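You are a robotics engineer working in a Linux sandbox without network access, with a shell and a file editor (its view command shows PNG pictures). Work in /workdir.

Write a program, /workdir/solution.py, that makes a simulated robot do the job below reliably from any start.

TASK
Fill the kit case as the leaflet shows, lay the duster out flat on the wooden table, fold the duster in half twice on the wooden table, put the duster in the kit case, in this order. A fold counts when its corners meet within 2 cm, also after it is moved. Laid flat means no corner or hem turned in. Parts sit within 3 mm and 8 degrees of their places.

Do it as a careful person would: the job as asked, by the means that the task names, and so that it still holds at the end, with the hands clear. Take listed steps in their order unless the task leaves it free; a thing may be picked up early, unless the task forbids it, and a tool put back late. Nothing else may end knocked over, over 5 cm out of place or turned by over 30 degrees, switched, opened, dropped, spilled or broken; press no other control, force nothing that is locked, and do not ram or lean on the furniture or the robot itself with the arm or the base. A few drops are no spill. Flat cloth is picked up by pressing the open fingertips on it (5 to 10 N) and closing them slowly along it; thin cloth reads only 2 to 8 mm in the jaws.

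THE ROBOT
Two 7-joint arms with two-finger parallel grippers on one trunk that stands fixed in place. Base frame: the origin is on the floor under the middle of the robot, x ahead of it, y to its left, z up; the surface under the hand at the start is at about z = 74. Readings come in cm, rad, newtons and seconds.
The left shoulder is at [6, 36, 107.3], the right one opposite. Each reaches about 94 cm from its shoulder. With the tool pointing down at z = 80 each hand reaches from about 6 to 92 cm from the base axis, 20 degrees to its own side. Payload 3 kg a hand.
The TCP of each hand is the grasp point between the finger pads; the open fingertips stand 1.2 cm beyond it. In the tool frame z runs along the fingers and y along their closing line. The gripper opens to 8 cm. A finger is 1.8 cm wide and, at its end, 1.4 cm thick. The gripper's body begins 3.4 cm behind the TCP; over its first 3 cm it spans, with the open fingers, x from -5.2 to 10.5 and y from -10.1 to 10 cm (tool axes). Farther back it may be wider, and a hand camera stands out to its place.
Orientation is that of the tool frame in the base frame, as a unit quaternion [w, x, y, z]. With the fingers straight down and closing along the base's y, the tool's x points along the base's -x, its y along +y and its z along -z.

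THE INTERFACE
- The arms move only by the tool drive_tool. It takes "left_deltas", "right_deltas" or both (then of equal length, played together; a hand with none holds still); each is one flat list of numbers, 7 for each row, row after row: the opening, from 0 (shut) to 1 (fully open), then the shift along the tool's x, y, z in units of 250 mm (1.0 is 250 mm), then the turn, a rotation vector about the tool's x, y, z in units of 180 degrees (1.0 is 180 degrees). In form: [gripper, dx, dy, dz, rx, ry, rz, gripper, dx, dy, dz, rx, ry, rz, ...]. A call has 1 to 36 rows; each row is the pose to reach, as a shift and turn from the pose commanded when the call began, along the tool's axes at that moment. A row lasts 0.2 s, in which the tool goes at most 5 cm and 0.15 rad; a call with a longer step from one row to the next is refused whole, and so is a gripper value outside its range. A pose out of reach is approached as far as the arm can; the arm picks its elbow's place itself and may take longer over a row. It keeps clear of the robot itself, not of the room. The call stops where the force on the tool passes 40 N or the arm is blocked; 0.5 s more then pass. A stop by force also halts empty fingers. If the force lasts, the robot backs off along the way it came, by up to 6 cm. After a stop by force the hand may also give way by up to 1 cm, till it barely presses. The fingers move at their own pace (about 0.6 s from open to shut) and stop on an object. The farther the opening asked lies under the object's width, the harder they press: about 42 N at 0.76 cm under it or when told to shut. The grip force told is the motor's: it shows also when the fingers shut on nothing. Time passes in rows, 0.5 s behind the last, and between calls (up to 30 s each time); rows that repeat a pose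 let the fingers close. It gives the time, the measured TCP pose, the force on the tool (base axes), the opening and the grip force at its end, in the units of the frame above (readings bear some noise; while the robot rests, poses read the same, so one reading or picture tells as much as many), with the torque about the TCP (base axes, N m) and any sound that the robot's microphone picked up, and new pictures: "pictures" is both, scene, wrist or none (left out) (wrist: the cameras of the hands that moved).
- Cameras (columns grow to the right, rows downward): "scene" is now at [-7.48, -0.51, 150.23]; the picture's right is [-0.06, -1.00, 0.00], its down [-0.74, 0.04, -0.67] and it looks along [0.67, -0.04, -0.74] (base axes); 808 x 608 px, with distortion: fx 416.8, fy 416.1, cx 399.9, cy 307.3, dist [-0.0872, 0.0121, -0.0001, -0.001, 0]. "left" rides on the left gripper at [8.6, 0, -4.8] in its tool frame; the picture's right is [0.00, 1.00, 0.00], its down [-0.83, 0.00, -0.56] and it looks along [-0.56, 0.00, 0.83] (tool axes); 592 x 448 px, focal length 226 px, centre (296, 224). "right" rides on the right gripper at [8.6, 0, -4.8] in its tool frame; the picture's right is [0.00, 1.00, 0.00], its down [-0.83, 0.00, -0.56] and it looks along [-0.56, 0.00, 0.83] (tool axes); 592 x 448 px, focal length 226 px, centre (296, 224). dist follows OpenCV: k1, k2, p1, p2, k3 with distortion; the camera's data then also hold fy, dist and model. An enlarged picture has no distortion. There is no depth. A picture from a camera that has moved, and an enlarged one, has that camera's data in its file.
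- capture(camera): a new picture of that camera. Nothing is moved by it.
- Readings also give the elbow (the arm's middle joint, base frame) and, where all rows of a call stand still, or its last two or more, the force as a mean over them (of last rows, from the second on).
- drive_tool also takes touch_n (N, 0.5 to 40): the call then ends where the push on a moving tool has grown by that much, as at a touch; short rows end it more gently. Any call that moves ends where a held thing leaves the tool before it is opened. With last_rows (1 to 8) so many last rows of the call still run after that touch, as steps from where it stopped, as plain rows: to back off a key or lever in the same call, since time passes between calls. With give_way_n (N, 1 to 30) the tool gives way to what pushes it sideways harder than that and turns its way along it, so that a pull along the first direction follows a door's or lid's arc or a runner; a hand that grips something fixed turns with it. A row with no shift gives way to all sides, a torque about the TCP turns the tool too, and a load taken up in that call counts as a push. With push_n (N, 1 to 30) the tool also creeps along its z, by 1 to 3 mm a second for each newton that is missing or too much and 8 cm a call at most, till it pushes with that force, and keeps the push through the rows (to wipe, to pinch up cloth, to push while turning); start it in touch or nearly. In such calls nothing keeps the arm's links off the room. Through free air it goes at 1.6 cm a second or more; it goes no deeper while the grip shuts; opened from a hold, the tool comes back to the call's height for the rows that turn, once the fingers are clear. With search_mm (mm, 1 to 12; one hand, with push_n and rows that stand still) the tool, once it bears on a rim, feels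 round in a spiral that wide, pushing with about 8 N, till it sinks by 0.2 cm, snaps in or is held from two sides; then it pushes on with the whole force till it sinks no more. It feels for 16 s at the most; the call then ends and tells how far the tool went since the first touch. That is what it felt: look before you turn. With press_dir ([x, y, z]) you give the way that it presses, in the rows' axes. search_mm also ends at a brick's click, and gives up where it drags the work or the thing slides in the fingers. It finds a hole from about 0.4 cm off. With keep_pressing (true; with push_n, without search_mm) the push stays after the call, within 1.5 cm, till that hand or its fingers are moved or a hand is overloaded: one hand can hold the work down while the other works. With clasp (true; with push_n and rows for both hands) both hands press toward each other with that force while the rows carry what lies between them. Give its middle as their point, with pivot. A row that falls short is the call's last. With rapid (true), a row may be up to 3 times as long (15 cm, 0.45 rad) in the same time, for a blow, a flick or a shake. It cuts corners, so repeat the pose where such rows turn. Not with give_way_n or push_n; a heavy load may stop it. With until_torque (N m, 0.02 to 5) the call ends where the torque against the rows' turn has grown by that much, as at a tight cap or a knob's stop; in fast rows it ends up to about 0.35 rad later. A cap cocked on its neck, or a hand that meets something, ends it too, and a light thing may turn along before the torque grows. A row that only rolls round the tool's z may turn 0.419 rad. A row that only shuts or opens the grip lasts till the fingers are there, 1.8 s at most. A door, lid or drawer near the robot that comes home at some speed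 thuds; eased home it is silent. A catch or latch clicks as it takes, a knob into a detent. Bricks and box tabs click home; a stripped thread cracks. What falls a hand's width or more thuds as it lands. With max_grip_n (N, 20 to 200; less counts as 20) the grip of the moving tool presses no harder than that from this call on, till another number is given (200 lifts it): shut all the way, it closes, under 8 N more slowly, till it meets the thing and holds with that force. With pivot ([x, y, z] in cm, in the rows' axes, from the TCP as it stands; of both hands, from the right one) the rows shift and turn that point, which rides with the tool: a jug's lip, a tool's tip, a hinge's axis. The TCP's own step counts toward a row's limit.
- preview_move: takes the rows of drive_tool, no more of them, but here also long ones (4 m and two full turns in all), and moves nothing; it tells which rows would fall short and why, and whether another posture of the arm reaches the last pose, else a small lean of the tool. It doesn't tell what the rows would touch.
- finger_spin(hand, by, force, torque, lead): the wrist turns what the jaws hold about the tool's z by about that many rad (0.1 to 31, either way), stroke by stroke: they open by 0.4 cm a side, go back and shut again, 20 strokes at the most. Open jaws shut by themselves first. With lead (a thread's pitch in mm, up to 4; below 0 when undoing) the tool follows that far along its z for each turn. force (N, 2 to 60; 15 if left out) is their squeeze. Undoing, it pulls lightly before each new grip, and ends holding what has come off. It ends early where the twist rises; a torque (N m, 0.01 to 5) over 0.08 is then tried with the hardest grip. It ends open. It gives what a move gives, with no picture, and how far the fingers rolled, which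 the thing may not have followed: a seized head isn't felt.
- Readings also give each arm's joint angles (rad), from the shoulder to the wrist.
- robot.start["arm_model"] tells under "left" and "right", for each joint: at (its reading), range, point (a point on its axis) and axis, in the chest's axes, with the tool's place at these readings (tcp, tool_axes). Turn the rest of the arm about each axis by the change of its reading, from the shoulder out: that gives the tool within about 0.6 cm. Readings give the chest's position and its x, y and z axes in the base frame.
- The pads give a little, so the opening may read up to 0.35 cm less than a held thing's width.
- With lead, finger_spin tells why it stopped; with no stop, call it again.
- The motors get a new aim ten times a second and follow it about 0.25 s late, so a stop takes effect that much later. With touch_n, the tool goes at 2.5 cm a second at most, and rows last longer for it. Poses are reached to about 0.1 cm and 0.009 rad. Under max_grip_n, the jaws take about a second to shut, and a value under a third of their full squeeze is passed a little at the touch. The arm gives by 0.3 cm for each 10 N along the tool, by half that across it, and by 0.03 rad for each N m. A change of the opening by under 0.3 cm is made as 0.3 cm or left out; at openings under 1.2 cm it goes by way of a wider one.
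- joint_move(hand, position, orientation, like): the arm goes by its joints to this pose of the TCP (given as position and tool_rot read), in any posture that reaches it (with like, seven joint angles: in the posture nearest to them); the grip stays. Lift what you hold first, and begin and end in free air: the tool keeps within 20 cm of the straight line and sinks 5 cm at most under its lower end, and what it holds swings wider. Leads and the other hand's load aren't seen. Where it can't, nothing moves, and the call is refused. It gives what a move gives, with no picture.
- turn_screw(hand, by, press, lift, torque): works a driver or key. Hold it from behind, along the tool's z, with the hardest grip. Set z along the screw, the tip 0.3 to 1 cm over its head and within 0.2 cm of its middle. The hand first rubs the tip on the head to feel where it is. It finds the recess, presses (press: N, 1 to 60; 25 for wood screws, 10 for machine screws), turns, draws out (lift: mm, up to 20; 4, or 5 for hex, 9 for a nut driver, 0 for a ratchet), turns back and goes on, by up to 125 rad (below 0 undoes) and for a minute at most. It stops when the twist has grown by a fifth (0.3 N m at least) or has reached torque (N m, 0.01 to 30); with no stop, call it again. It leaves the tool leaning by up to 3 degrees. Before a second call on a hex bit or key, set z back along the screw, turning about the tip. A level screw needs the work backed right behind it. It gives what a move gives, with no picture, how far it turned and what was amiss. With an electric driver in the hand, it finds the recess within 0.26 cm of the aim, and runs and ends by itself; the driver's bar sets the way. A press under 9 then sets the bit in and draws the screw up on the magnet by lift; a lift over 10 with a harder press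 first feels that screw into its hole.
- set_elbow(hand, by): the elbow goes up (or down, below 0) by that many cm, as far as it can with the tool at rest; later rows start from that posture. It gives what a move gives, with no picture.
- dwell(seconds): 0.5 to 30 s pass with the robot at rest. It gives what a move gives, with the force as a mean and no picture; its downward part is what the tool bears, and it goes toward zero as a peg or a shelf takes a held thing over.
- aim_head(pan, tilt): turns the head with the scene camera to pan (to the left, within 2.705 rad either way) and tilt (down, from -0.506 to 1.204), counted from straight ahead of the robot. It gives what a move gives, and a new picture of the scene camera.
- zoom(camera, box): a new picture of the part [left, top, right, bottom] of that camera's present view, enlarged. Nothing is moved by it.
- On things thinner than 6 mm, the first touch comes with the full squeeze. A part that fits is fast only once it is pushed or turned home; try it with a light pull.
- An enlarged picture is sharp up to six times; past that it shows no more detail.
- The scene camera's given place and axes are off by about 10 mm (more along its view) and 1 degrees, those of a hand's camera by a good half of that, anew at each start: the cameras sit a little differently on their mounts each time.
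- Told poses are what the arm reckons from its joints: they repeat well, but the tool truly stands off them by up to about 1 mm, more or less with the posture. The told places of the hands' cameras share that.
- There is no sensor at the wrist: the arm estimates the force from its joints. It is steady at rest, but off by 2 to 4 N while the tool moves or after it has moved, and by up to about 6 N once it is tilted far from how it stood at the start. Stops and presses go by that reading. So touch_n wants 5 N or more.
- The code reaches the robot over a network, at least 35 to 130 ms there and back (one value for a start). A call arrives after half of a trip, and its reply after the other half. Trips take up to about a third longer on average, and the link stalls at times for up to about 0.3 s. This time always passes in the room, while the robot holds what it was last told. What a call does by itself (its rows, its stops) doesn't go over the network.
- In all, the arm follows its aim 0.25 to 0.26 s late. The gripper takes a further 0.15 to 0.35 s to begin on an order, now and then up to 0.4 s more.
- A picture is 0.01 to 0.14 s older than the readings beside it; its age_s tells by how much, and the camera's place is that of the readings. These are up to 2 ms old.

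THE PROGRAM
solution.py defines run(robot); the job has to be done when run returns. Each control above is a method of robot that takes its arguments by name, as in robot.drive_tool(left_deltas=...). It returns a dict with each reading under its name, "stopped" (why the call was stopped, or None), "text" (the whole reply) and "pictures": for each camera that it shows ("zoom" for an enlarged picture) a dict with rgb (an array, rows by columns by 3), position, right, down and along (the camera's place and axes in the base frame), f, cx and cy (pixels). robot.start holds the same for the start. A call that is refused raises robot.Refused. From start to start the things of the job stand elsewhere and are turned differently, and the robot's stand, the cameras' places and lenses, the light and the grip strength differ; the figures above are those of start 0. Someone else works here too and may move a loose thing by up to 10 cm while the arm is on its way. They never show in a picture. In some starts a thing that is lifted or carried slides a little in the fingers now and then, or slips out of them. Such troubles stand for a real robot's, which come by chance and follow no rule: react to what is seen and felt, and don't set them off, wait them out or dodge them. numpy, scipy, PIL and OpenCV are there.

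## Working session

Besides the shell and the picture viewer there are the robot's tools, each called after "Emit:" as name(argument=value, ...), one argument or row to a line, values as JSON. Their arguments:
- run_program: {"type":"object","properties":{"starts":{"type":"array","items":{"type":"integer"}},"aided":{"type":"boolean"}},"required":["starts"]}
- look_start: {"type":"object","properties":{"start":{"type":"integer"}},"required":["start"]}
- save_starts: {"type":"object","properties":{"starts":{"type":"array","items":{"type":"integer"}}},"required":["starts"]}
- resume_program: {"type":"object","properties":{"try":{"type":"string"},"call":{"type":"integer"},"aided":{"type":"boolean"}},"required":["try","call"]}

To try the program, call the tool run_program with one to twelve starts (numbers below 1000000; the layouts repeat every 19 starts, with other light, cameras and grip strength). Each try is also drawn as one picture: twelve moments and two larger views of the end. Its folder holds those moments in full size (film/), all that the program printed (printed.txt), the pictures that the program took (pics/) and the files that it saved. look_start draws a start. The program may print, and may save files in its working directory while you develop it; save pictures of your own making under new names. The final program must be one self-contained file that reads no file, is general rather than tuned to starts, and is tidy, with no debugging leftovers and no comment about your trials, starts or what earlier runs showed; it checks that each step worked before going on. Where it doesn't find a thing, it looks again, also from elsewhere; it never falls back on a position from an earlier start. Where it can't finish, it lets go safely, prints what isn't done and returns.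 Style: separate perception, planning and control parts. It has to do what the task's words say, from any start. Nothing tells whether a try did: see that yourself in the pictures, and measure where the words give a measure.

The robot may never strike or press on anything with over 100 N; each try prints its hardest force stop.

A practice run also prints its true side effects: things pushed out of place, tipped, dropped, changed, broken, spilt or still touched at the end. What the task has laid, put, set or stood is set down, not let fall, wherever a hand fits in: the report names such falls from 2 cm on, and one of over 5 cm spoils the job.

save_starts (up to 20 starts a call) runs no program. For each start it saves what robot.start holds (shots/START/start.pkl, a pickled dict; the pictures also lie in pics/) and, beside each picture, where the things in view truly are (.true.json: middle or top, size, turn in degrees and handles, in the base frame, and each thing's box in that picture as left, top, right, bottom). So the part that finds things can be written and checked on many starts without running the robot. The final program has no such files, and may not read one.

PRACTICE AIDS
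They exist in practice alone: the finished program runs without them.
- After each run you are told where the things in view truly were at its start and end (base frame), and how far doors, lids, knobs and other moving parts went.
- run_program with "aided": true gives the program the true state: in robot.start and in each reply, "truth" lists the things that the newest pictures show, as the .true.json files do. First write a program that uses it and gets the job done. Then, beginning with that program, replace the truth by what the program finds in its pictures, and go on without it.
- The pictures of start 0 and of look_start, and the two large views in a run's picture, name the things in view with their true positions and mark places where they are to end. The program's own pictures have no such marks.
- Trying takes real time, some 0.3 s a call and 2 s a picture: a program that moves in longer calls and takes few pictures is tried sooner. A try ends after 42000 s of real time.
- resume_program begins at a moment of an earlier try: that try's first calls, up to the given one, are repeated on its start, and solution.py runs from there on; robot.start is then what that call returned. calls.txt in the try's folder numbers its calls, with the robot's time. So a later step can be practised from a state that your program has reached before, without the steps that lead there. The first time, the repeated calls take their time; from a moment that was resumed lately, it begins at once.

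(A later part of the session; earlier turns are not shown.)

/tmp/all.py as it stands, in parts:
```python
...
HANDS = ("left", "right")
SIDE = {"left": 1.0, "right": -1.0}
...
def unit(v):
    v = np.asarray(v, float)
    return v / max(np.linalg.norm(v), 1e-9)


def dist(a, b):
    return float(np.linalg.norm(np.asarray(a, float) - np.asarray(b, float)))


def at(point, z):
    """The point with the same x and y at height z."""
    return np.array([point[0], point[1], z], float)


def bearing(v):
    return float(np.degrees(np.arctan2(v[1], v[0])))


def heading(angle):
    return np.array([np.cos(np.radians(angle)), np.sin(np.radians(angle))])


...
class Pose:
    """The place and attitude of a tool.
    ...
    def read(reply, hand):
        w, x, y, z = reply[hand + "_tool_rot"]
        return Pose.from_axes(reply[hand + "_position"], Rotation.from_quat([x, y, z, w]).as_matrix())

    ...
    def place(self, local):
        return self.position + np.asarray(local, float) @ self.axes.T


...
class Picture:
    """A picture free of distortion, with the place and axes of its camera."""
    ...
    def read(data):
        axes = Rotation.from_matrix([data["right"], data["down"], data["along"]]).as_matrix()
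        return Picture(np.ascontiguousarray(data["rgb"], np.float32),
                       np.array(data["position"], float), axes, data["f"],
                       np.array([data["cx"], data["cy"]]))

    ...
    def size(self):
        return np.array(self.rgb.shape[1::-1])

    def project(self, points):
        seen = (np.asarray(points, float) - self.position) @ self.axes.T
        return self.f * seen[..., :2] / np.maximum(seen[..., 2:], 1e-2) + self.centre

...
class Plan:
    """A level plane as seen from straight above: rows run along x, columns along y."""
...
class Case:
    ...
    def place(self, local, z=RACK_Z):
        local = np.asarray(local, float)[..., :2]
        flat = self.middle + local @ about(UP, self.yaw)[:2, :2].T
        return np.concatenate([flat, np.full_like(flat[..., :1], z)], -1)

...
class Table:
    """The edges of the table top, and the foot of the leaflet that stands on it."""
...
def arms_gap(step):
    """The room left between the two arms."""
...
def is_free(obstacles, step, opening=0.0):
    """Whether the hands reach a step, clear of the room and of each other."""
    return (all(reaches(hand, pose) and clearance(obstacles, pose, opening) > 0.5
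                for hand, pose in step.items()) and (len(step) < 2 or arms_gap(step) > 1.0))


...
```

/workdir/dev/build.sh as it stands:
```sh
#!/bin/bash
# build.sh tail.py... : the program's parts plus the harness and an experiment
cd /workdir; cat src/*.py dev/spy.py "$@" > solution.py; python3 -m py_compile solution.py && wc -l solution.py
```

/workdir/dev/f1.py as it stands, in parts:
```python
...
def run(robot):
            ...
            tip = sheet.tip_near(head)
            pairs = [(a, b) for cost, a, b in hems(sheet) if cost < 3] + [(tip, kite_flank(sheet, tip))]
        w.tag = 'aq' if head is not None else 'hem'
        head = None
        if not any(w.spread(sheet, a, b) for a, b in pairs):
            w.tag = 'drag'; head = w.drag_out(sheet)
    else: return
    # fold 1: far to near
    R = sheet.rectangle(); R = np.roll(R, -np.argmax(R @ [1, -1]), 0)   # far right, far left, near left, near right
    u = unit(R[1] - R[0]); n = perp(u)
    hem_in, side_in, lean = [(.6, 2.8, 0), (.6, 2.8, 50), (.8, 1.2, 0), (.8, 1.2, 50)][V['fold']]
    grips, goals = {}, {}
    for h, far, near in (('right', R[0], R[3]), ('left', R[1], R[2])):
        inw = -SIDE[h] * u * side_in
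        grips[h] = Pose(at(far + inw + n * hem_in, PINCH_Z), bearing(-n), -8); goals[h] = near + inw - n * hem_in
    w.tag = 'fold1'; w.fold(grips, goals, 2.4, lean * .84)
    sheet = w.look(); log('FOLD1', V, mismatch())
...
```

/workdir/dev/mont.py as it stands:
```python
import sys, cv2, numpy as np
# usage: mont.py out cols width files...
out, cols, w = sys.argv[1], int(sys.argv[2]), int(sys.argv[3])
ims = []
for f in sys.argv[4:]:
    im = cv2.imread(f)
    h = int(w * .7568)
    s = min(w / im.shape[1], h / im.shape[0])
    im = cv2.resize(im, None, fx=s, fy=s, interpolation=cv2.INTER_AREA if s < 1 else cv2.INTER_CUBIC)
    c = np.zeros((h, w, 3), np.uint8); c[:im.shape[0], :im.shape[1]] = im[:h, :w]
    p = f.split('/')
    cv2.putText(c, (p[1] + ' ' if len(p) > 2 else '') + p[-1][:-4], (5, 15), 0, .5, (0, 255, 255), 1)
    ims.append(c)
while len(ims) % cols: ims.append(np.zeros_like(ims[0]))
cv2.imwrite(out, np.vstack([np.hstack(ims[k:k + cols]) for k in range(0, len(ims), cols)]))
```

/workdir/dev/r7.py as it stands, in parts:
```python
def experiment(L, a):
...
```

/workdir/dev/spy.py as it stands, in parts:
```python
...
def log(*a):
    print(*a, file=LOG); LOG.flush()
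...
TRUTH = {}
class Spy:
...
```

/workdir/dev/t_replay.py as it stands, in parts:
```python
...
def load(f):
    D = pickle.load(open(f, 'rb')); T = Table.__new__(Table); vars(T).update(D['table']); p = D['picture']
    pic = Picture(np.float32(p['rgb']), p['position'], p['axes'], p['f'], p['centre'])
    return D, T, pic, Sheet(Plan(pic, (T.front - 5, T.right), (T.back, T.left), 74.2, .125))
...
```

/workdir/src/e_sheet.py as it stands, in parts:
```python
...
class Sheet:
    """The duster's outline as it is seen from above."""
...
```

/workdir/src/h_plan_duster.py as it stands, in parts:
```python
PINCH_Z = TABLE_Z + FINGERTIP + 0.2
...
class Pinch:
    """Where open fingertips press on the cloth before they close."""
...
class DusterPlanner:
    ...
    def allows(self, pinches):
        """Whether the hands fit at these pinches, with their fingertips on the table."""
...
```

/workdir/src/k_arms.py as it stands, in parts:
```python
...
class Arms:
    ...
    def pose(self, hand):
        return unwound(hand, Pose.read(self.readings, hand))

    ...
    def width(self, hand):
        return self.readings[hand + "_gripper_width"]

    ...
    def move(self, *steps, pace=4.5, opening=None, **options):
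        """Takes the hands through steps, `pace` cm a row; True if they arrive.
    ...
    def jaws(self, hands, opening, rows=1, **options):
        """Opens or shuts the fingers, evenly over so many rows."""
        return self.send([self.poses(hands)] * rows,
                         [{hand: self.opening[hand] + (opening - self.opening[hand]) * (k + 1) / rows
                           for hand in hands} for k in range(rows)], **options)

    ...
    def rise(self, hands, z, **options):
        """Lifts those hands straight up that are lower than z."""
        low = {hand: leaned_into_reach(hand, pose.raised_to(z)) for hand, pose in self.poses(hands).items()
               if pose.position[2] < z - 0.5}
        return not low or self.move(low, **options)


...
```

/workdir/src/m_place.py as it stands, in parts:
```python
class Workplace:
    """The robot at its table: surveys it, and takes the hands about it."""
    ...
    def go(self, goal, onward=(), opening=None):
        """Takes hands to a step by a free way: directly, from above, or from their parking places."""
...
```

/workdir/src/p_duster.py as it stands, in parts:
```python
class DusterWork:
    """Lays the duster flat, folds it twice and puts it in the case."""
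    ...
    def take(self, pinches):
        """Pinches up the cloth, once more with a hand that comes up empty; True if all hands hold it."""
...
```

View /workdir/start0/pics/000_scene.png

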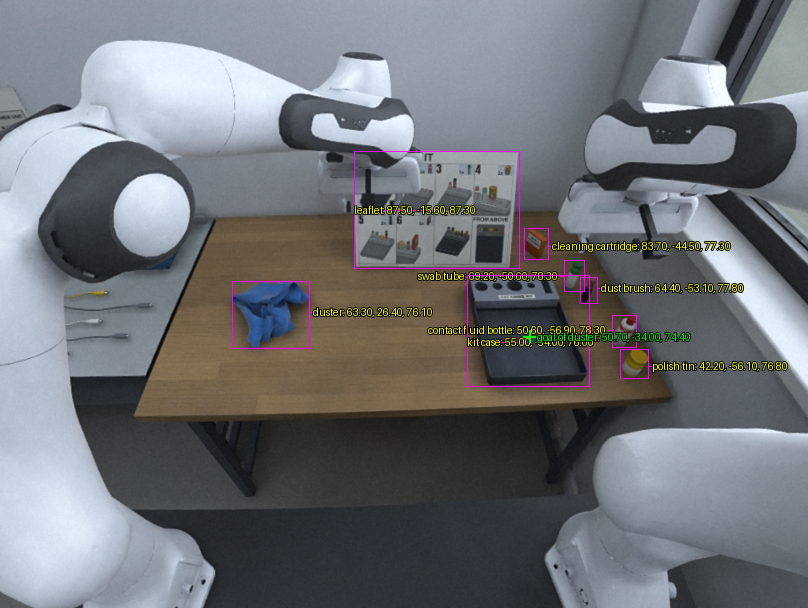

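```bash
cd /workdir && for d in runs/019_start*; do echo -n "$(basename $d): "; grep '^LOOK' $d/log.txt | awk '{printf "%s:%s(%d@%s) ", $3, $9, $5, $7}'; echo; done; cat dev/r.py; cat dev/last.sh; cat dev/tops.py; cat dev/t_replay.py; python3 - <<'E'
import pickle
d=pickle.load(open('/workdir/runs/019_start18/look14.pkl','rb')); print(d['truth']); print(d['table'], d['case'])
print(pickle.load(open('/workdir/dev/mounts.pkl','rb')))
E
```

```text
019_start0: x:217(38@35) drag:358(77@52) drag:457(113@69) deep:279(147@86) drag:444(179@103) toward:589(221@120) away:772(263@137) toward:769(301@154) away:1047(340@170) toward:1038(376@187) away:1072(418@203) fold:548(450@219) fold:146(483@237) drag:312(517@254) drag:456(548@274) deep:335(579@292) drag:423(618@309) 
019_start1: x:213(44@37) drag:379(86@54) drag:370(117@72) deep:249(158@90) drag:434(197@107) toward:353(241@123) away:829(273@140) toward:299(330@169) drag:416(360@186) toward:587(399@203) away:1060(436@220) toward:940(469@237) away:1008(511@255) toward:968(546@272) away:1049(580@288) toward:1070(613@305) 
019_start13: x:217(43@35) drag:311(89@52) drag:338(131@71) deep:316(170@90) drag:374(216@110) toward:544(259@128) drag:421(290@145) drag:467(331@164) toward:183(390@190) drag:454(427@209) drag:465(470@230) toward:624(523@251) away:961(581@285) toward:942(630@309) 
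019_start15: x:235(40@34) drag:483(77@53) toward:522(124@71) away:1075(174@91) toward:1054(209@109) away:1071(254@126) fold:557(292@142) fold:331(331@159) moved:263(368@176) 
019_start17: x:221(41@36) drag:482(77@55) toward:462(114@73) away:474(163@93) toward:688(197@109) away:1034(250@133) toward:1062(287@152) fold:556(319@168) fold:307(359@185) moved:275(391@202) 
019_start18: x:221(40@35) drag:353(77@52) drag:344(118@69) deep:321(147@86) drag:373(182@104) drag:333(219@122) deep:307(258@139) drag:358(297@156) toward:441(339@173) away:765(373@189) away:1045(420@205) toward:1075(457@222) fold:552(496@239) fold:287(537@255) moved:189(570@272) 
019_start2: x:224(40@35) drag:363(77@54) drag:339(106@71) deep:190(144@92) drag:410(178@112) toward:463(219@128) away:650(263@148) toward:987(306@164) away:1058(345@183) toward:351(391@206) toward:339(432@222) drag:415(464@241) drag:343(495@260) deep:344(529@283) away:499(576@302) toward:899(613@318) 
019_start3: x:222(40@36) drag:398(77@53) drag:427(105@70) deep:356(143@87) drag:454(174@104) toward:687(207@120) toward:1012(248@136) away:913(300@164) toward:1016(333@181) away:1066(369@197) fold:548(406@213) fold:325(437@229) moved:225(469@246) 
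019_start4: x:242(39@34) drag:384(71@53) drag:408(106@70) deep:336(141@87) drag:333(176@106) drag:383(213@124) toward:400(259@141) away:233(328@178) drag:245(362@195) drag:388(405@215) deep:284(448@236) drag:361(481@254) drag:286(516@272) deep:278(546@289) drag:268(582@307) toward:267(625@326) 
019_start5: x:202(45@37) drag:530(87@56) drag:462(122@76) deep:358(155@95) drag:380(189@115) toward:478(223@132) away:949(263@149) away:1010(308@173) away:1007(346@189) away:994(384@205) toward:969(419@223) away:1023(458@241) away:1074(496@258) fold:549(528@274) fold:318(569@290) moved:267(602@308) 
019_start6: x:236(39@35) drag:349(67@52) drag:309(99@70) deep:320(127@87) drag:466(157@104) toward:511(198@122) away:701(236@138) toward:1062(272@155) fold:503(305@171) fold:258(336@187) moved:227(370@204) 
019_start7: x:251(43@36) drag:361(78@53) drag:421(113@70) deep:395(151@87) drag:391(182@104) toward:306(228@121) toward:725(275@138) away:667(306@158) away:894(348@174) away:895(369@203) away:895(388@232) toward:890(419@253) drag:356(464@278) toward:280(510@295) away:483(557@311) toward:750(596@329) away:888(639@345) 
class Lab:
    """Helpers for experiments resumed from an earlier run."""
    def __init__(s, robot):
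        s.robot = Spy(robot); s.arms = Arms(s.robot); s.n = 0
    def corners(s):
        s.robot.capture(camera='scene'); return np.array(TRUTH['duster']['own_corners'])
    def save(s, rgb, tag):
        s.n += 1; cv2.imwrite(f'top_{s.n:02d}_{tag}.jpg', cv2.resize(np.ascontiguousarray(rgb[..., ::-1]), (400, 300), interpolation=cv2.INTER_AREA))
    def snap(s, h, tag, box=(186, 200, 406, 366)):
        s.save(s.robot.zoom(camera=h, box=list(box))['pictures']['zoom']['rgb'], tag)
    def scene(s, point, tag, half=18, cam='scene'):
        pic = Picture.read(s.robot.capture(camera=cam)['pictures'][cam]); c = pic.project(point); r = half * pic.f / dist(pic.position, point)
        box = [int(v) for v in (max(c[0] - r * 1.33, 0), max(c[1] - r, 0), min(c[0] + r * 1.33, pic.size[0]), min(c[1] + r, pic.size[1]))]
        s.snap(cam, tag, box)
    def top(s, tag, xy, h='left'):
        a = s.arms; a.rise(HANDS, 88); o = HANDS[1 - HANDS.index(h)]
        a.move({o: Pose((40, SIDE[o] * 35, 108)), h: Pose((xy[0] - 2, xy[1], 106), 0, 25)}, opening=8)
        plan = Plan(Picture.read(s.robot.capture(camera=h)['pictures'][h]), (xy[0] - 16.5, xy[1] - 22), (xy[0] + 16.5, xy[1] + 22), 74.3, .11)
        im = np.uint8(np.clip(plan.rgb, 0, 255))[::-1, ::-1].copy()
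        for p in TRUTH['duster']['own_corners']: cv2.circle(im, (int(im.shape[1] - 1 - (p[1] - plan.low[1]) / .11), int(im.shape[0] - 1 - (p[0] - plan.low[0]) / .11)), 3, (255, 0, 0), 1)
        s.save(im, tag); log('TOP', tag, TRUTH['duster']['own_corners'], mismatch(), TRUTH['duster']['top_z']); return Sheet(plan)
    def grasp(s, poses, opening, still=0, push=7, rows=6, tag='', snaps=True):
        a = s.arms; H = list(poses); still = still if isinstance(still, dict) else {h: still for h in H}
        a.move({h: [p.raised_to(max(a.pose(h).position[2], 82)), p.raised_to(79)] for h, p in poses.items()}, opening=opening)
        a.move({h: p.shifted(UP * .6) for h, p in poses.items()}, step=1.5)
        a.hold_still(H, 4, push_n=push); z = [a.pose(h).position[2] for h in H]
        for part, (lo, hi) in enumerate(((0, .5), (.5, 1))):
            if snaps: s.snap(H[-1], f'{tag}{part}')
            a.send({h: [(p.shifted(p.axes[:, 1] * still[h] * opening / 2 * sh).raised_to(a.pose(h).position[2]), opening * (1 - sh)) for sh in list(np.linspace(lo, hi, rows // 2 + 1)[1:]) + [hi]] for h, p in poses.items()}, push_n=push)
        a.jaws(H, 0.0)
        if snaps: s.snap(H[-1], tag + 'shut')
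        a.move({h: a.pose(h).shifted(UP) for h in H})
        log('GRASP', tag, z, [a.width(h) for h in H])
    def drop(s, H, opening=3.5):
        s.arms.jaws(H, opening); s.arms.rise(H, 82, step=2.5)
def mismatch():
    c = np.array(TRUTH['duster']['own_corners'])[:, :2]
    return np.array([[dist(a, b) for b in c] for a in c])[np.triu_indices(4, 1)].round(1)
def run(robot):
    lab = Lab(robot)
    try: experiment(lab, lab.arms)
    except Exception: log(traceback.format_exc()); print('crashed')
#!/bin/bash
# montage and log of the newest run: last.sh cols width
cd /workdir; d=$(ls -d runs/* | tail -1); echo $d; grep -vE "^   #" $d/log.txt | cut -c1-230; grep -E "STOP|short" $d/log.txt | cut -c1-260 | head; python3 dev/mont.py v/a.png ${1:-4} ${2:-300} $d/top_*.jpg
import sys, glob, cv2, numpy as np
# usage: tops.py run-prefix scale first last [starts...]
run, sc, a, b = sys.argv[1], float(sys.argv[2]), int(sys.argv[3]), int(sys.argv[4])
dirs = sorted(glob.glob(f'runs/{run}_*'), key=lambda d: int(''.join(ch for ch in d.split('start')[1].split('_')[0] if ch.isdigit())))
if len(sys.argv) > 5: dirs = [d for d in dirs if d.split('start')[1] in sys.argv[5:]]
rows = []
for d in dirs:
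    r = []
    for f in sorted(glob.glob(d + '/top_*.*g'))[a:b]:
        im = cv2.resize(cv2.imread(f), None, fx=sc, fy=sc, interpolation=cv2.INTER_AREA)
        cv2.putText(im, d.split('start')[1] + ' ' + f.split('top_')[1][:-4], (3, 12), 0, .42, (255, 255, 255), 1)
        r.append(im)
    if r:
        H = max(i.shape[0] for i in r)
        rows.append(np.hstack([np.pad(i, ((0, H - i.shape[0]), (0, 2), (0, 0))) for i in r]))
W = max(r.shape[1] for r in rows)
out = np.vstack([np.pad(r, ((0, 2), (0, W - r.shape[1]), (0, 0))) for r in rows])
cv2.imwrite('v/a.png', out); print(out.shape)
import pickle, glob, time, sys
exec(''.join(open(f).read() for f in sorted(glob.glob('src/*.py'))))
np.set_printoptions(precision=1, suppress=True, linewidth=200)
def load(f):
    D = pickle.load(open(f, 'rb')); T = Table.__new__(Table); vars(T).update(D['table']); p = D['picture']
    pic = Picture(np.float32(p['rgb']), p['position'], p['axes'], p['f'], p['centre'])
    return D, T, pic, Sheet(Plan(pic, (T.front - 5, T.right), (T.back, T.left), 74.2, .125))
if __name__ == '__main__':
  for f in sorted(glob.glob('runs/008_start[035]/look0[3-6].pkl')):
    D, T, pic, s = load(f); H = hems(s); t0 = time.time(); out = None
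    if H:
        _, a, b = H[0]
        ch = {h: [pinch_choices(h, s, T, fixtures(T), t, bearing(b.place - a.place)) for t in (a, b)] for h in HANDS}
        pp = pair_pinches(ch, np.array([T.front + 18, 5]))
        out = pp and [(p.shut.position[:2], p.pose.angles[:2]) for p in pp.values()] + [round(arms_gap(pp['left'].shut, pp['right'].shut), 1)]
    print(f[9:], round(s.area), round(shortfall(s), 1), out, round(time.time() - t0, 1))
{'name': 'duster', 'centre': [58.8, 6.3, 74.6], 'corners': [[49.9, 13.7, 76.2], [52.0, -3.2, 74.1], [67.8, -1.1, 74.4], [66.3, 15.3, 74.6]], 'top_z': 76.2, 'own_corners': [[51.6, -2.3, 74.7], [52.1, -2.2, 74.3], [52.0, -3.2, 74.1], [51.7, -0.6, 74.1]], 'lies_open': 0.27}
{'found': np.True_, 'front': np.float64(40.00000000000007), 'back': np.float64(109.90000000000023), 'right': np.float64(-58.300000000000395), 'left': np.float64(55.39999999999853), 'leaflet': array([[ 78.28142651, -30.5572353 ],
       [ 85.93531858,  10.73947082]])} (np.float64(59.88303047934308), np.float64(-29.062008245622913), np.float64(-0.2887960395133776))
{'runs/007_start0/data.pkl': (array([ 0.56728172,  0.37905849,  0.08740636,  0.00920185,  0.00680513,
       -0.00662312]), array([ 1.50223166e-01,  3.25754945e-01, -5.88198569e-01, -3.31144505e-03,
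       -3.50887963e-04, -2.64918821e-03]), array([ 54.89752362, -34.04209376])), 'runs/007_start1/data.pkl': (array([-0.5948135 , -0.06591325, -1.24349269, -0.00514321, -0.00139392,
        0.00317498]), array([-0.04413813,  0.41203523, -0.58294499, -0.00909356, -0.00477247,
        0.00433389]), array([ 55.02764972, -43.90905301])), 'runs/007_start15/data.pkl': (array([ 0.50174415,  0.12014579,  1.23171419, -0.00747794, -0.00164668,
       -0.00661216]), array([-0.59976962,  0.64078739,  0.00123499, -0.00625598, -0.00423277,
       -0.00358074]), array([ 44.99618367, -33.96668699])), 'runs/007_start16/data.pkl': (array([ 3.67231573e-01, -2.26902297e-02,  4.48415821e-02, -8.02641076e-03,
        3.47935223e-04, -2.56401746e-03]), array([-0.14703262, -0.1664543 ,  0.12683259, -0.02391763, -0.00036712,
       -0.00076383]), array([ 60.12043883, -29.00332794])), 'runs/007_start17/data.pkl': (array([ 6.68550135e-01,  3.77021041e-02, -1.08546221e+00, -1.65166647e-03,
       -9.68091737e-03, -2.59928514e-04]), array([-0.47574367, -0.33933512,  0.70675995, -0.00460718, -0.01603329,
        0.01882106]), array([ 45.02930681, -44.00888172])), 'runs/007_start2/data.pkl': (array([ 8.54377665e-02,  1.57861036e-01, -3.01442031e-01,  8.52775551e-03,
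        9.08251781e-03, -1.40805758e-04]), array([-0.4530818 ,  0.56832553,  0.18865283, -0.00739269, -0.00105568,
       -0.00848613]), array([ 50.02010211, -38.95056946])), 'runs/007_start3/data.pkl': (array([-3.12402748e-01, -3.61721874e-01, -9.51803582e-01,  2.20600345e-04,
       -1.29679561e-04,  9.38603851e-03]), array([-0.19988869,  0.83864538,  0.60410685,  0.00842945, -0.00390773,
        0.00448332]), array([ 59.94138801, -29.07486538])), 'runs/007_start5/data.pkl': (array([ 0.12166783,  0.14112423, -0.50976538,  0.0053817 ,  0.00230382,
        0.00217379]), array([-5.03773024e-01, -2.74087393e-01,  1.49395059e-01,  5.46329223e-03,
       -2.10757317e-02, -2.33764395e-04]), array([ 49.98824755, -48.97774012])), 'runs/007_start7/data.pkl': (array([ 0.27629617, -0.13980707,  0.64670427,  0.00144057,  0.01460148,
        0.00265296]), array([ 0.07067114,  0.67040421, -0.28805686,  0.00285539,  0.00383026,
       -0.0105149 ]), array([ 65.00330661, -33.92151696])), 'runs/007_start9/data.pkl': (array([ 6.97503033e-01, -1.20395256e-01,  4.67004672e-01,  3.87492066e-04,
       -3.48258922e-03, -1.05074734e-03]), array([ 0.18155818, -0.47711363, -0.46374147,  0.00744383,  0.00259589,
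       -0.0133413 ]), array([ 60.0063487 , -33.84966821]))}
```

```bash
cd /workdir && python3 dev/tops.py 019 0.42 0 10 18 4 13 2 7 15
```

```text
(1062, 1770, 3)
```

View /workdir/v/a.png

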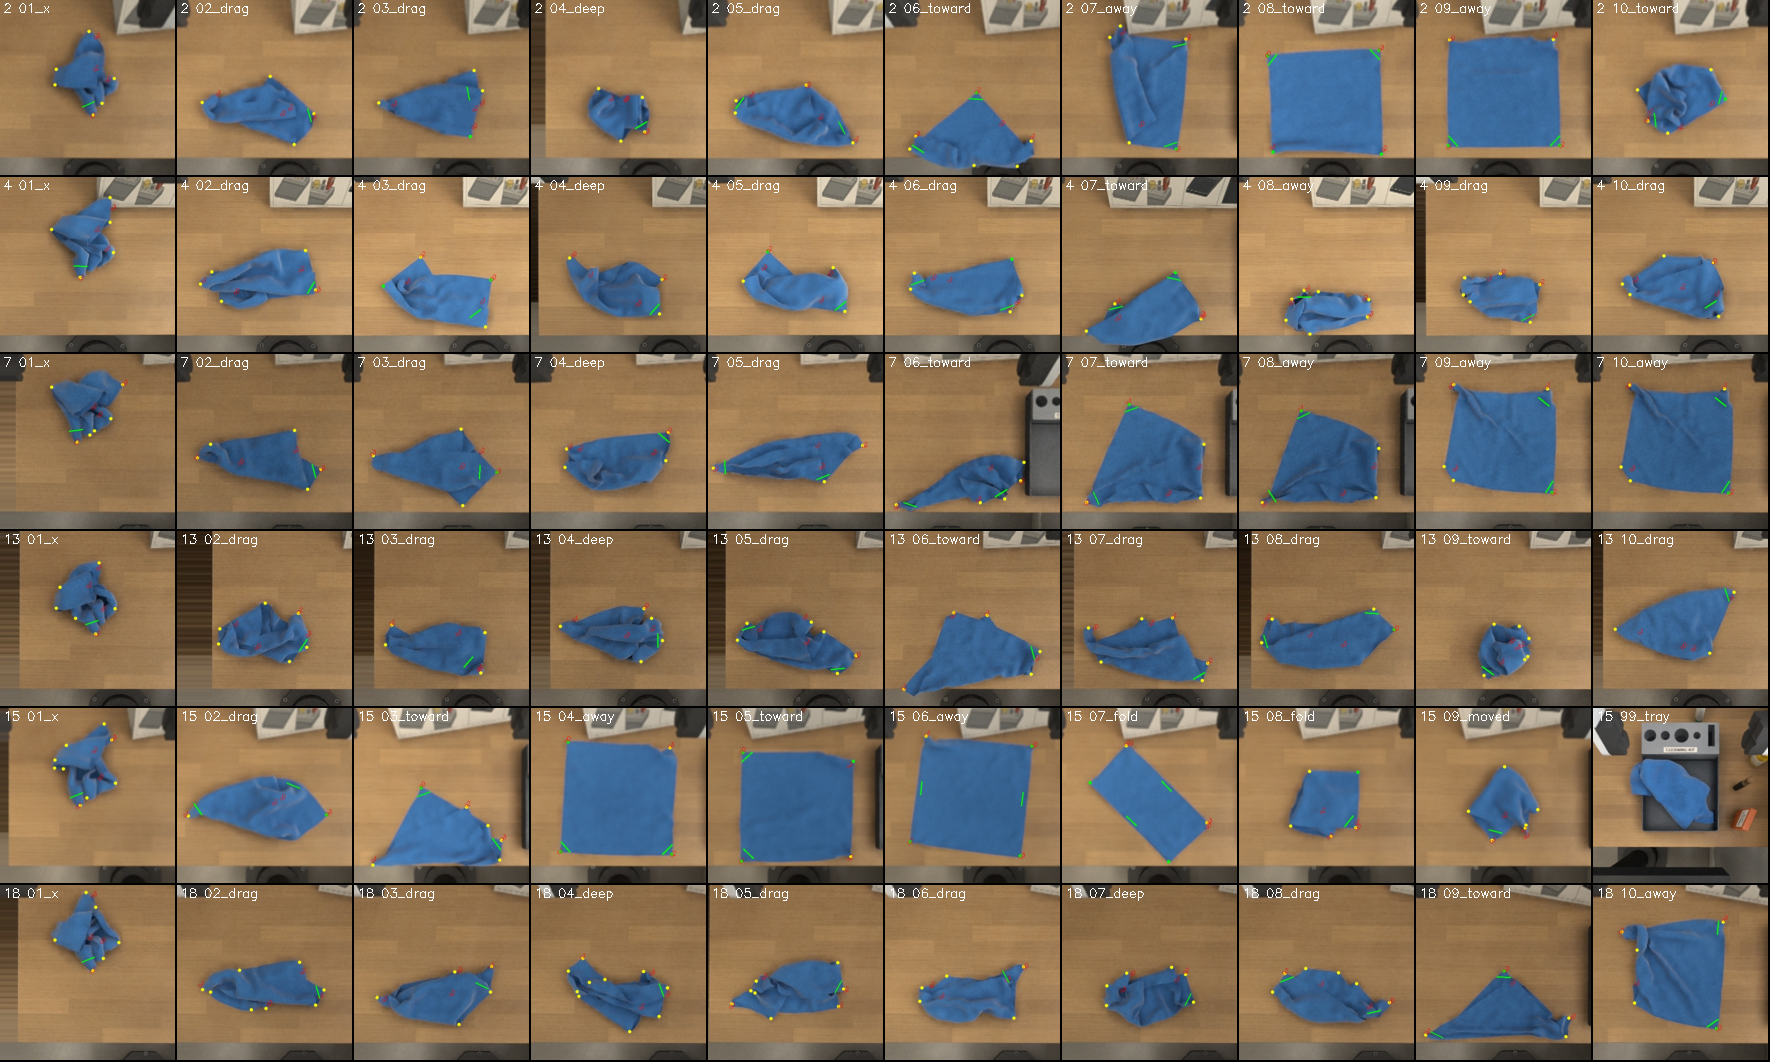

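```bash
cd /workdir
cat > dev/t_fold2.py <<'E'
import sys
exec(''.join(open(f).read() for f in sorted(__import__('glob').glob('src/*.py'))))
np.set_printoptions(precision=1, suppress=True, linewidth=200)
# strip centred at c, crease toward bearing `way`; pick the end on side `end` (+1: left of way)
def best(c, way, end, far_hand):
    u, v = heading(way), heading(way + 90) * end
    out = {}
    sites = {'crease': c + u * 7.2 + v * 14.2, 'hem': c - u * 6.7 + v * 15}
    opts = {}
    for h in HANDS:
        k = 'crease' if (h == far_hand) == (u[0] > 0) else 'hem'
        inward = bearing((u if k == 'hem' else -u) - v)
        yaws = [inward + s for s in (0, -15, 15)] if k == 'hem' else [bearing(-u), inward]
        opts[h] = [Pinch(sites[k], y + f, p, 7.0).pose for y in yaws for f in (0, 180) for p in (0, -12, 12, -22, 24, 35)]
        opts[h] = [p for p in opts[h] if is_free([], {h: p}, 7.0)]
    r = sorted(((min(arms_gap({'left': a, 'right': b}), 3) - (abs(a.angles[1]) + abs(b.angles[1])) / 100, arms_gap({'left': a, 'right': b}), a.angles[:2], b.angles[:2]) for a in opts['left'] for b in opts['right']), key=lambda t: -t[0])
    return r[0][1:] if r else None
for F in (25, 45):
    for way, cx in ((0, 11), (-25, 16), (-40, 18.5)):
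        for end in (1, -1):
            for fh in HANDS:
                print(F, way, end, fh, best(np.array([F + cx, 3.]), way, end, fh))
E
time python3 dev/t_fold2.py
```

```text
25 0 1 left (5.299111153097467, array([-180.,  -22.]), array([-30., -22.]))
25 0 1 right (3.2721077784742505, array([-45.,   0.]), array([-180.,  -22.]))
25 0 -1 left (4.190504267363131, array([-180.,    0.]), array([ 30., -22.]))
25 0 -1 right (5.423507355127178, array([ 30., -22.]), array([-180.,  -22.]))
25 -25 1 left (4.461086420848307, array([155., -22.]), array([125.,  35.]))
25 -25 1 right (3.038285207331434, array([-55.,   0.]), array([155., -12.]))
25 -25 -1 left (4.081532009947636, array([155., -12.]), array([ 20., -22.]))
25 -25 -1 right (3.050600306958877, array([  5., -12.]), array([155., -12.]))
25 -40 1 left (1.7580227105985258, array([ 5., 35.]), array([110.,  35.]))
25 -40 1 right (3.038285207331434, array([-70.,   0.]), array([140., -12.]))
25 -40 -1 left (3.556419550789453, array([140., -22.]), array([  5., -22.]))
25 -40 -1 right (3.078884663824416, array([5., 0.]), array([140., -22.]))
45 0 1 left (3.128362585831418, array([-180.,  -12.]), array([150.,  35.]))
45 0 1 right (2.9369505121053407, array([-30., -22.]), array([-180.,    0.]))
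45 0 -1 left (4.081532009947642, array([-180.,  -12.]), array([ 45., -22.]))
45 0 -1 right (3.77957442631169, array([210.,  35.]), array([-180.,  -22.]))
45 -25 1 left (-3.2848505921465314, array([-160.,  -22.]), array([-55.,  35.]))
45 -25 1 right (0.05618557261279511, array([-55., -12.]), array([ 20., -22.]))
45 -25 -1 left (4.013121012143669, array([155., -12.]), array([200.,  35.]))
45 -25 -1 right (3.0397048855348388, array([  5., -22.]), array([155., -12.]))
45 -40 1 left (-9.60059904081751, array([320., -22.]), array([ 80., -22.]))
45 -40 1 right (-0.09641757308604892, array([-70., -22.]), array([-175.,   35.]))
45 -40 -1 left (1.9664174145494808, array([140., -12.]), array([200.,  35.]))
45 -40 -1 right (3.078884663824416, array([5., 0.]), array([140., -22.]))
real	0m9.160s
user	0m9.206s
sys	0m0.056s
```

```bash
cd /workdir && python3 - <<'E'
import pickle
for s,l in ((6,8),(15,6)):
    d=pickle.load(open(f'/workdir/runs/019_start{s}/look{l:02d}.pkl','rb')); print(d['truth']['own_corners'], {k:(v.round(1).tolist() if hasattr(v,'round') and k!='found' else v) for k,v in d['table'].items()}, d['case'])
E
cat > dev/lab.py <<'E'
class Lab:
    """Helpers for experiments resumed from an earlier run."""
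    def __init__(s, robot, table, case):
        s.robot = Spy(robot); s.n = 0
        s.place = Workplace(s.robot); s.arms = s.place.arms
        s.place.case = Case(*case); s.place.table = T = Table.__new__(Table); vars(T).update(table); T.leaflet = np.array(T.leaflet)
        s.work = DusterWork(s.place); s.planner = s.work.planner
    def corners(s):
        """far right, far left, near left, near right"""
        s.robot.capture(camera='scene'); c = np.array(TRUTH['duster']['own_corners'])[:, :2]; m = c.mean(0)
        return np.array(sorted(c, key=lambda p: (bearing(p - m) + 90) % 360))
    def save(s, rgb, tag):
        s.n += 1; cv2.imwrite(f'top_{s.n:02d}_{tag}.jpg', cv2.resize(np.ascontiguousarray(rgb[..., ::-1]), (400, 300), interpolation=cv2.INTER_AREA))
    def snap(s, h, tag, box=(186, 200, 406, 366)):
        s.save(s.robot.zoom(camera=h, box=list(box))['pictures']['zoom']['rgb'], tag)
    def scene(s, point, tag, half=18, cam='scene'):
        pic = Picture.read(s.robot.capture(camera=cam)['pictures'][cam]); c = pic.project(point); r = half * pic.f / dist(pic.position, point)
        box = [int(v) for v in (max(c[0] - r * 1.33, 0), max(c[1] - r, 0), min(c[0] + r * 1.33, pic.size[0]), min(c[1] + r, pic.size[1]))]
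        s.snap(cam, tag, box)
    def top(s, tag, xy, h='left', spots=()):
        a = s.arms; a.rise(HANDS, 88); o = HANDS[1 - HANDS.index(h)]
        s.place.go({o: Pose((40, SIDE[o] * 35, 108)), h: Pose((xy[0] - 2, xy[1], 106), 0, 25)}, opening=8)
        pic = Picture.read(s.robot.capture(camera=h)['pictures'][h])
        plan = Plan(pic, (xy[0] - 16.5, xy[1] - 22), (xy[0] + 16.5, xy[1] + 22), 74.3, .11)
        im = np.uint8(np.clip(plan.rgb, 0, 255))[::-1, ::-1].copy()
        for p in TRUTH['duster']['own_corners']: cv2.circle(im, (int(im.shape[1] - 1 - (p[1] - plan.low[1]) / .11), int(im.shape[0] - 1 - (p[0] - plan.low[0]) / .11)), 3, (255, 0, 0), 1)
        s.save(im, tag); log('TOP', tag, TRUTH['duster']['own_corners'], mismatch(), TRUTH['duster']['top_z'])
        for p in spots:
            c = pic.project(at(p, 74.5)); s.snap(h, tag + 'z', [int(v) for v in (c[0] - 48, c[1] - 36, c[0] + 48, c[1] + 36)])
        return Sheet(plan)
def mismatch():
    c = np.array(TRUTH['duster']['own_corners'])[:, :2]
    return np.array([[dist(a, b) for b in c] for a in c])[np.triu_indices(4, 1)].round(1)
START6 = (dict(front=40.0, back=109.9, right=-58.3, left=55.4, leaflet=LEAF6), (60.0, -29.0, 0.0))
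def run(robot):
    lab = Lab(robot, *SETUP)
    try: experiment(lab, lab.arms)
    except Exception: log(traceback.format_exc()); print('crashed')
E
```

```text
[[74.9, 24.1, 74.3], [42.9, 23.2, 74.1], [43.1, -9.3, 74.1], [76.2, -9.3, 74.4]] {'found': np.True_, 'front': 40.0, 'back': 109.6, 'right': -58.3, 'left': 55.4, 'leaflet': [[82.2, -31.9], [83.2, 10.1]]} (np.float64(59.98833927669267), np.float64(-29.04660255920657), np.float64(-0.11238929619669008))
[[60.6, -7.5, 74.8], [64.0, 24.3, 74.4], [31.8, 29.4, 74.3], [27.6, -3.8, 74.1]] {'found': np.True_, 'front': 25.0, 'back': 94.6, 'right': -63.4, 'left': 50.6, 'leaflet': [[69.2, -28.4], [62.6, 13.1]]} (np.float64(44.98291429642049), np.float64(-33.940972006901966), np.float64(-0.0364689411216417))
```

```bash
cd /workdir && sed -i 's/LEAF6/[[82.2, -31.9], [83.2, 10.1]]/' dev/lab.py && cat > dev/c1.py <<'E'
SETUP = START6
def arc(a, b, pose0, pose1, peak=10.5, end_z=PINCH_Z + 0.5):
    out = []
    for t in np.linspace(0, 1, 11)[1:]:
        s = (1 - np.cos(np.pi * t)) / 2 * 0.6 + 0.4 * t
        z = PINCH_Z + (end_z - PINCH_Z) * t + peak * np.sin(np.pi * t) ** 0.8
        out.append(Pose(at(a + (b - a) * s, z), *(pose0 + (pose1 - pose0) * np.clip((t - .1) / .75, 0, 1))))
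    return out
def experiment(lab, arms):
    c = lab.corners(); m = c.mean(0); d = 2.1
    site = [p + unit(m - p) * d for p in c]
    yaw = [bearing(m - p) for p in c]
    pinches = {'left': Pinch(site[1], yaw[1], 0, 7.0), 'right': Pinch(site[0], yaw[0] - 180, 0, 7.0)}
    log('allowed', lab.planner.allows(pinches), c)
    ok = lab.work.take(pinches); log('TAKE', ok, [arms.width(h) for h in HANDS])
    lab.snap('right', 'pinched')
    L = arc(site[1], site[2], pinches['left'].pose.angles, np.array([yaw[2], 0, 0]))
    R = arc(site[0], site[3], pinches['right'].pose.angles, np.array([yaw[3], -15, 0]))
    steps = [{'left': l, 'right': r} for l, r in zip(L, R)]
    arms.move(*steps[:5], pace=2.0); lab.scene(at(m, 80), 'mid', 22)
    arms.move(*steps[5:], pace=1.5); lab.scene(at(m - [10, 0], 76), 'down', 20)
    for h in HANDS: lab.snap(h, h + 'held')
    arms.jaws(HANDS, 7.0, 3)
    for h in HANDS: lab.snap(h, h + 'open')
    arms.rise(HANDS, 82, pace=2.5)
    lab.top('fold', m - [8, 0], spots=[c[2], c[3]])
E
dev/build.sh dev/lab.py dev/c1.py
```

```text
1586 solution.py
```

Emit:
resume_program(
  try="019_start6",
  call=155,
  aided=true,
)

```text
start 6: the program ran to its end; ended at 313 s after 35 calls; force stops 2, the hardest at 40 N; side effects: none; picture: runs/020_start6/film.png
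truly, at the start (base frame, cm): contact fluid bottle middle [81.4, -53.9, 78.3], turned -150.0 degrees; swab tube middle [53.0, -52.8, 78.3], turned 63.0 degrees; polish tin middle [65.0, -51.5, 76.8], turned -90.0 degrees; dust brush middle [59.9, -44.9, 77.8], turned -106.0 degrees; cleaning cartridge middle [81.2, -42.0, 77.3], turned 61.0 degrees; duster middle [69.0, 32.7, 76.3], its own corners [[65.5, 28.8, 74.4], [56.9, 30.0, 74.6], [72.0, 30.8, 79.5], [80.8, 29.2, 74.1]], 22% lying open; wooden table top [75.0, -1.5, 74.0], turned 90.0 degrees; kit case top [55.7, -29.0, 74.4], turned 90.0 degrees; kit case middle [60.0, -29.0, 76.0], turned -90.0 degrees; leaflet middle [92.5, -11.2, 87.3], turned -92.0 degrees
truly, at the end (base frame, cm): contact fluid bottle middle [81.4, -53.9, 78.3], turned -150.0 degrees; swab tube middle [53.0, -52.8, 78.3], turned 63.0 degrees; polish tin middle [65.0, -51.5, 76.8], turned -90.0 degrees; dust brush middle [59.9, -44.9, 77.8], turned -106.0 degrees; cleaning cartridge middle [81.2, -42.0, 77.3], turned 61.0 degrees; duster middle [59.5, 7.7, 74.3], its own corners [[74.5, 24.9, 75.1], [42.9, 23.3, 74.1], [43.3, -9.5, 74.1], [76.3, -6.2, 74.1]], 93% lying open; wooden table top [75.0, -1.5, 74.0], turned 90.0 degrees; kit case top [55.7, -29.0, 74.4], turned 90.0 degrees; kit case middle [60.0, -29.0, 76.0], turned -90.0 degrees
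```

```bash
cd /workdir && dev/last.sh 4 400
```

```text
runs/020_start6
allowed True [[76.2 -9.3]
 [74.9 24.1]
 [42.9 23.2]
 [43.1 -9.3]]
TAKE False [7.04, 7.01]
TOP fold [[74.5, 24.9, 75.1], [42.9, 23.3, 74.1], [43.3, -9.5, 74.1], [76.3, -6.2, 74.1]] [31.6 46.4 31.2 32.8 44.6 33.2] 75.7
```

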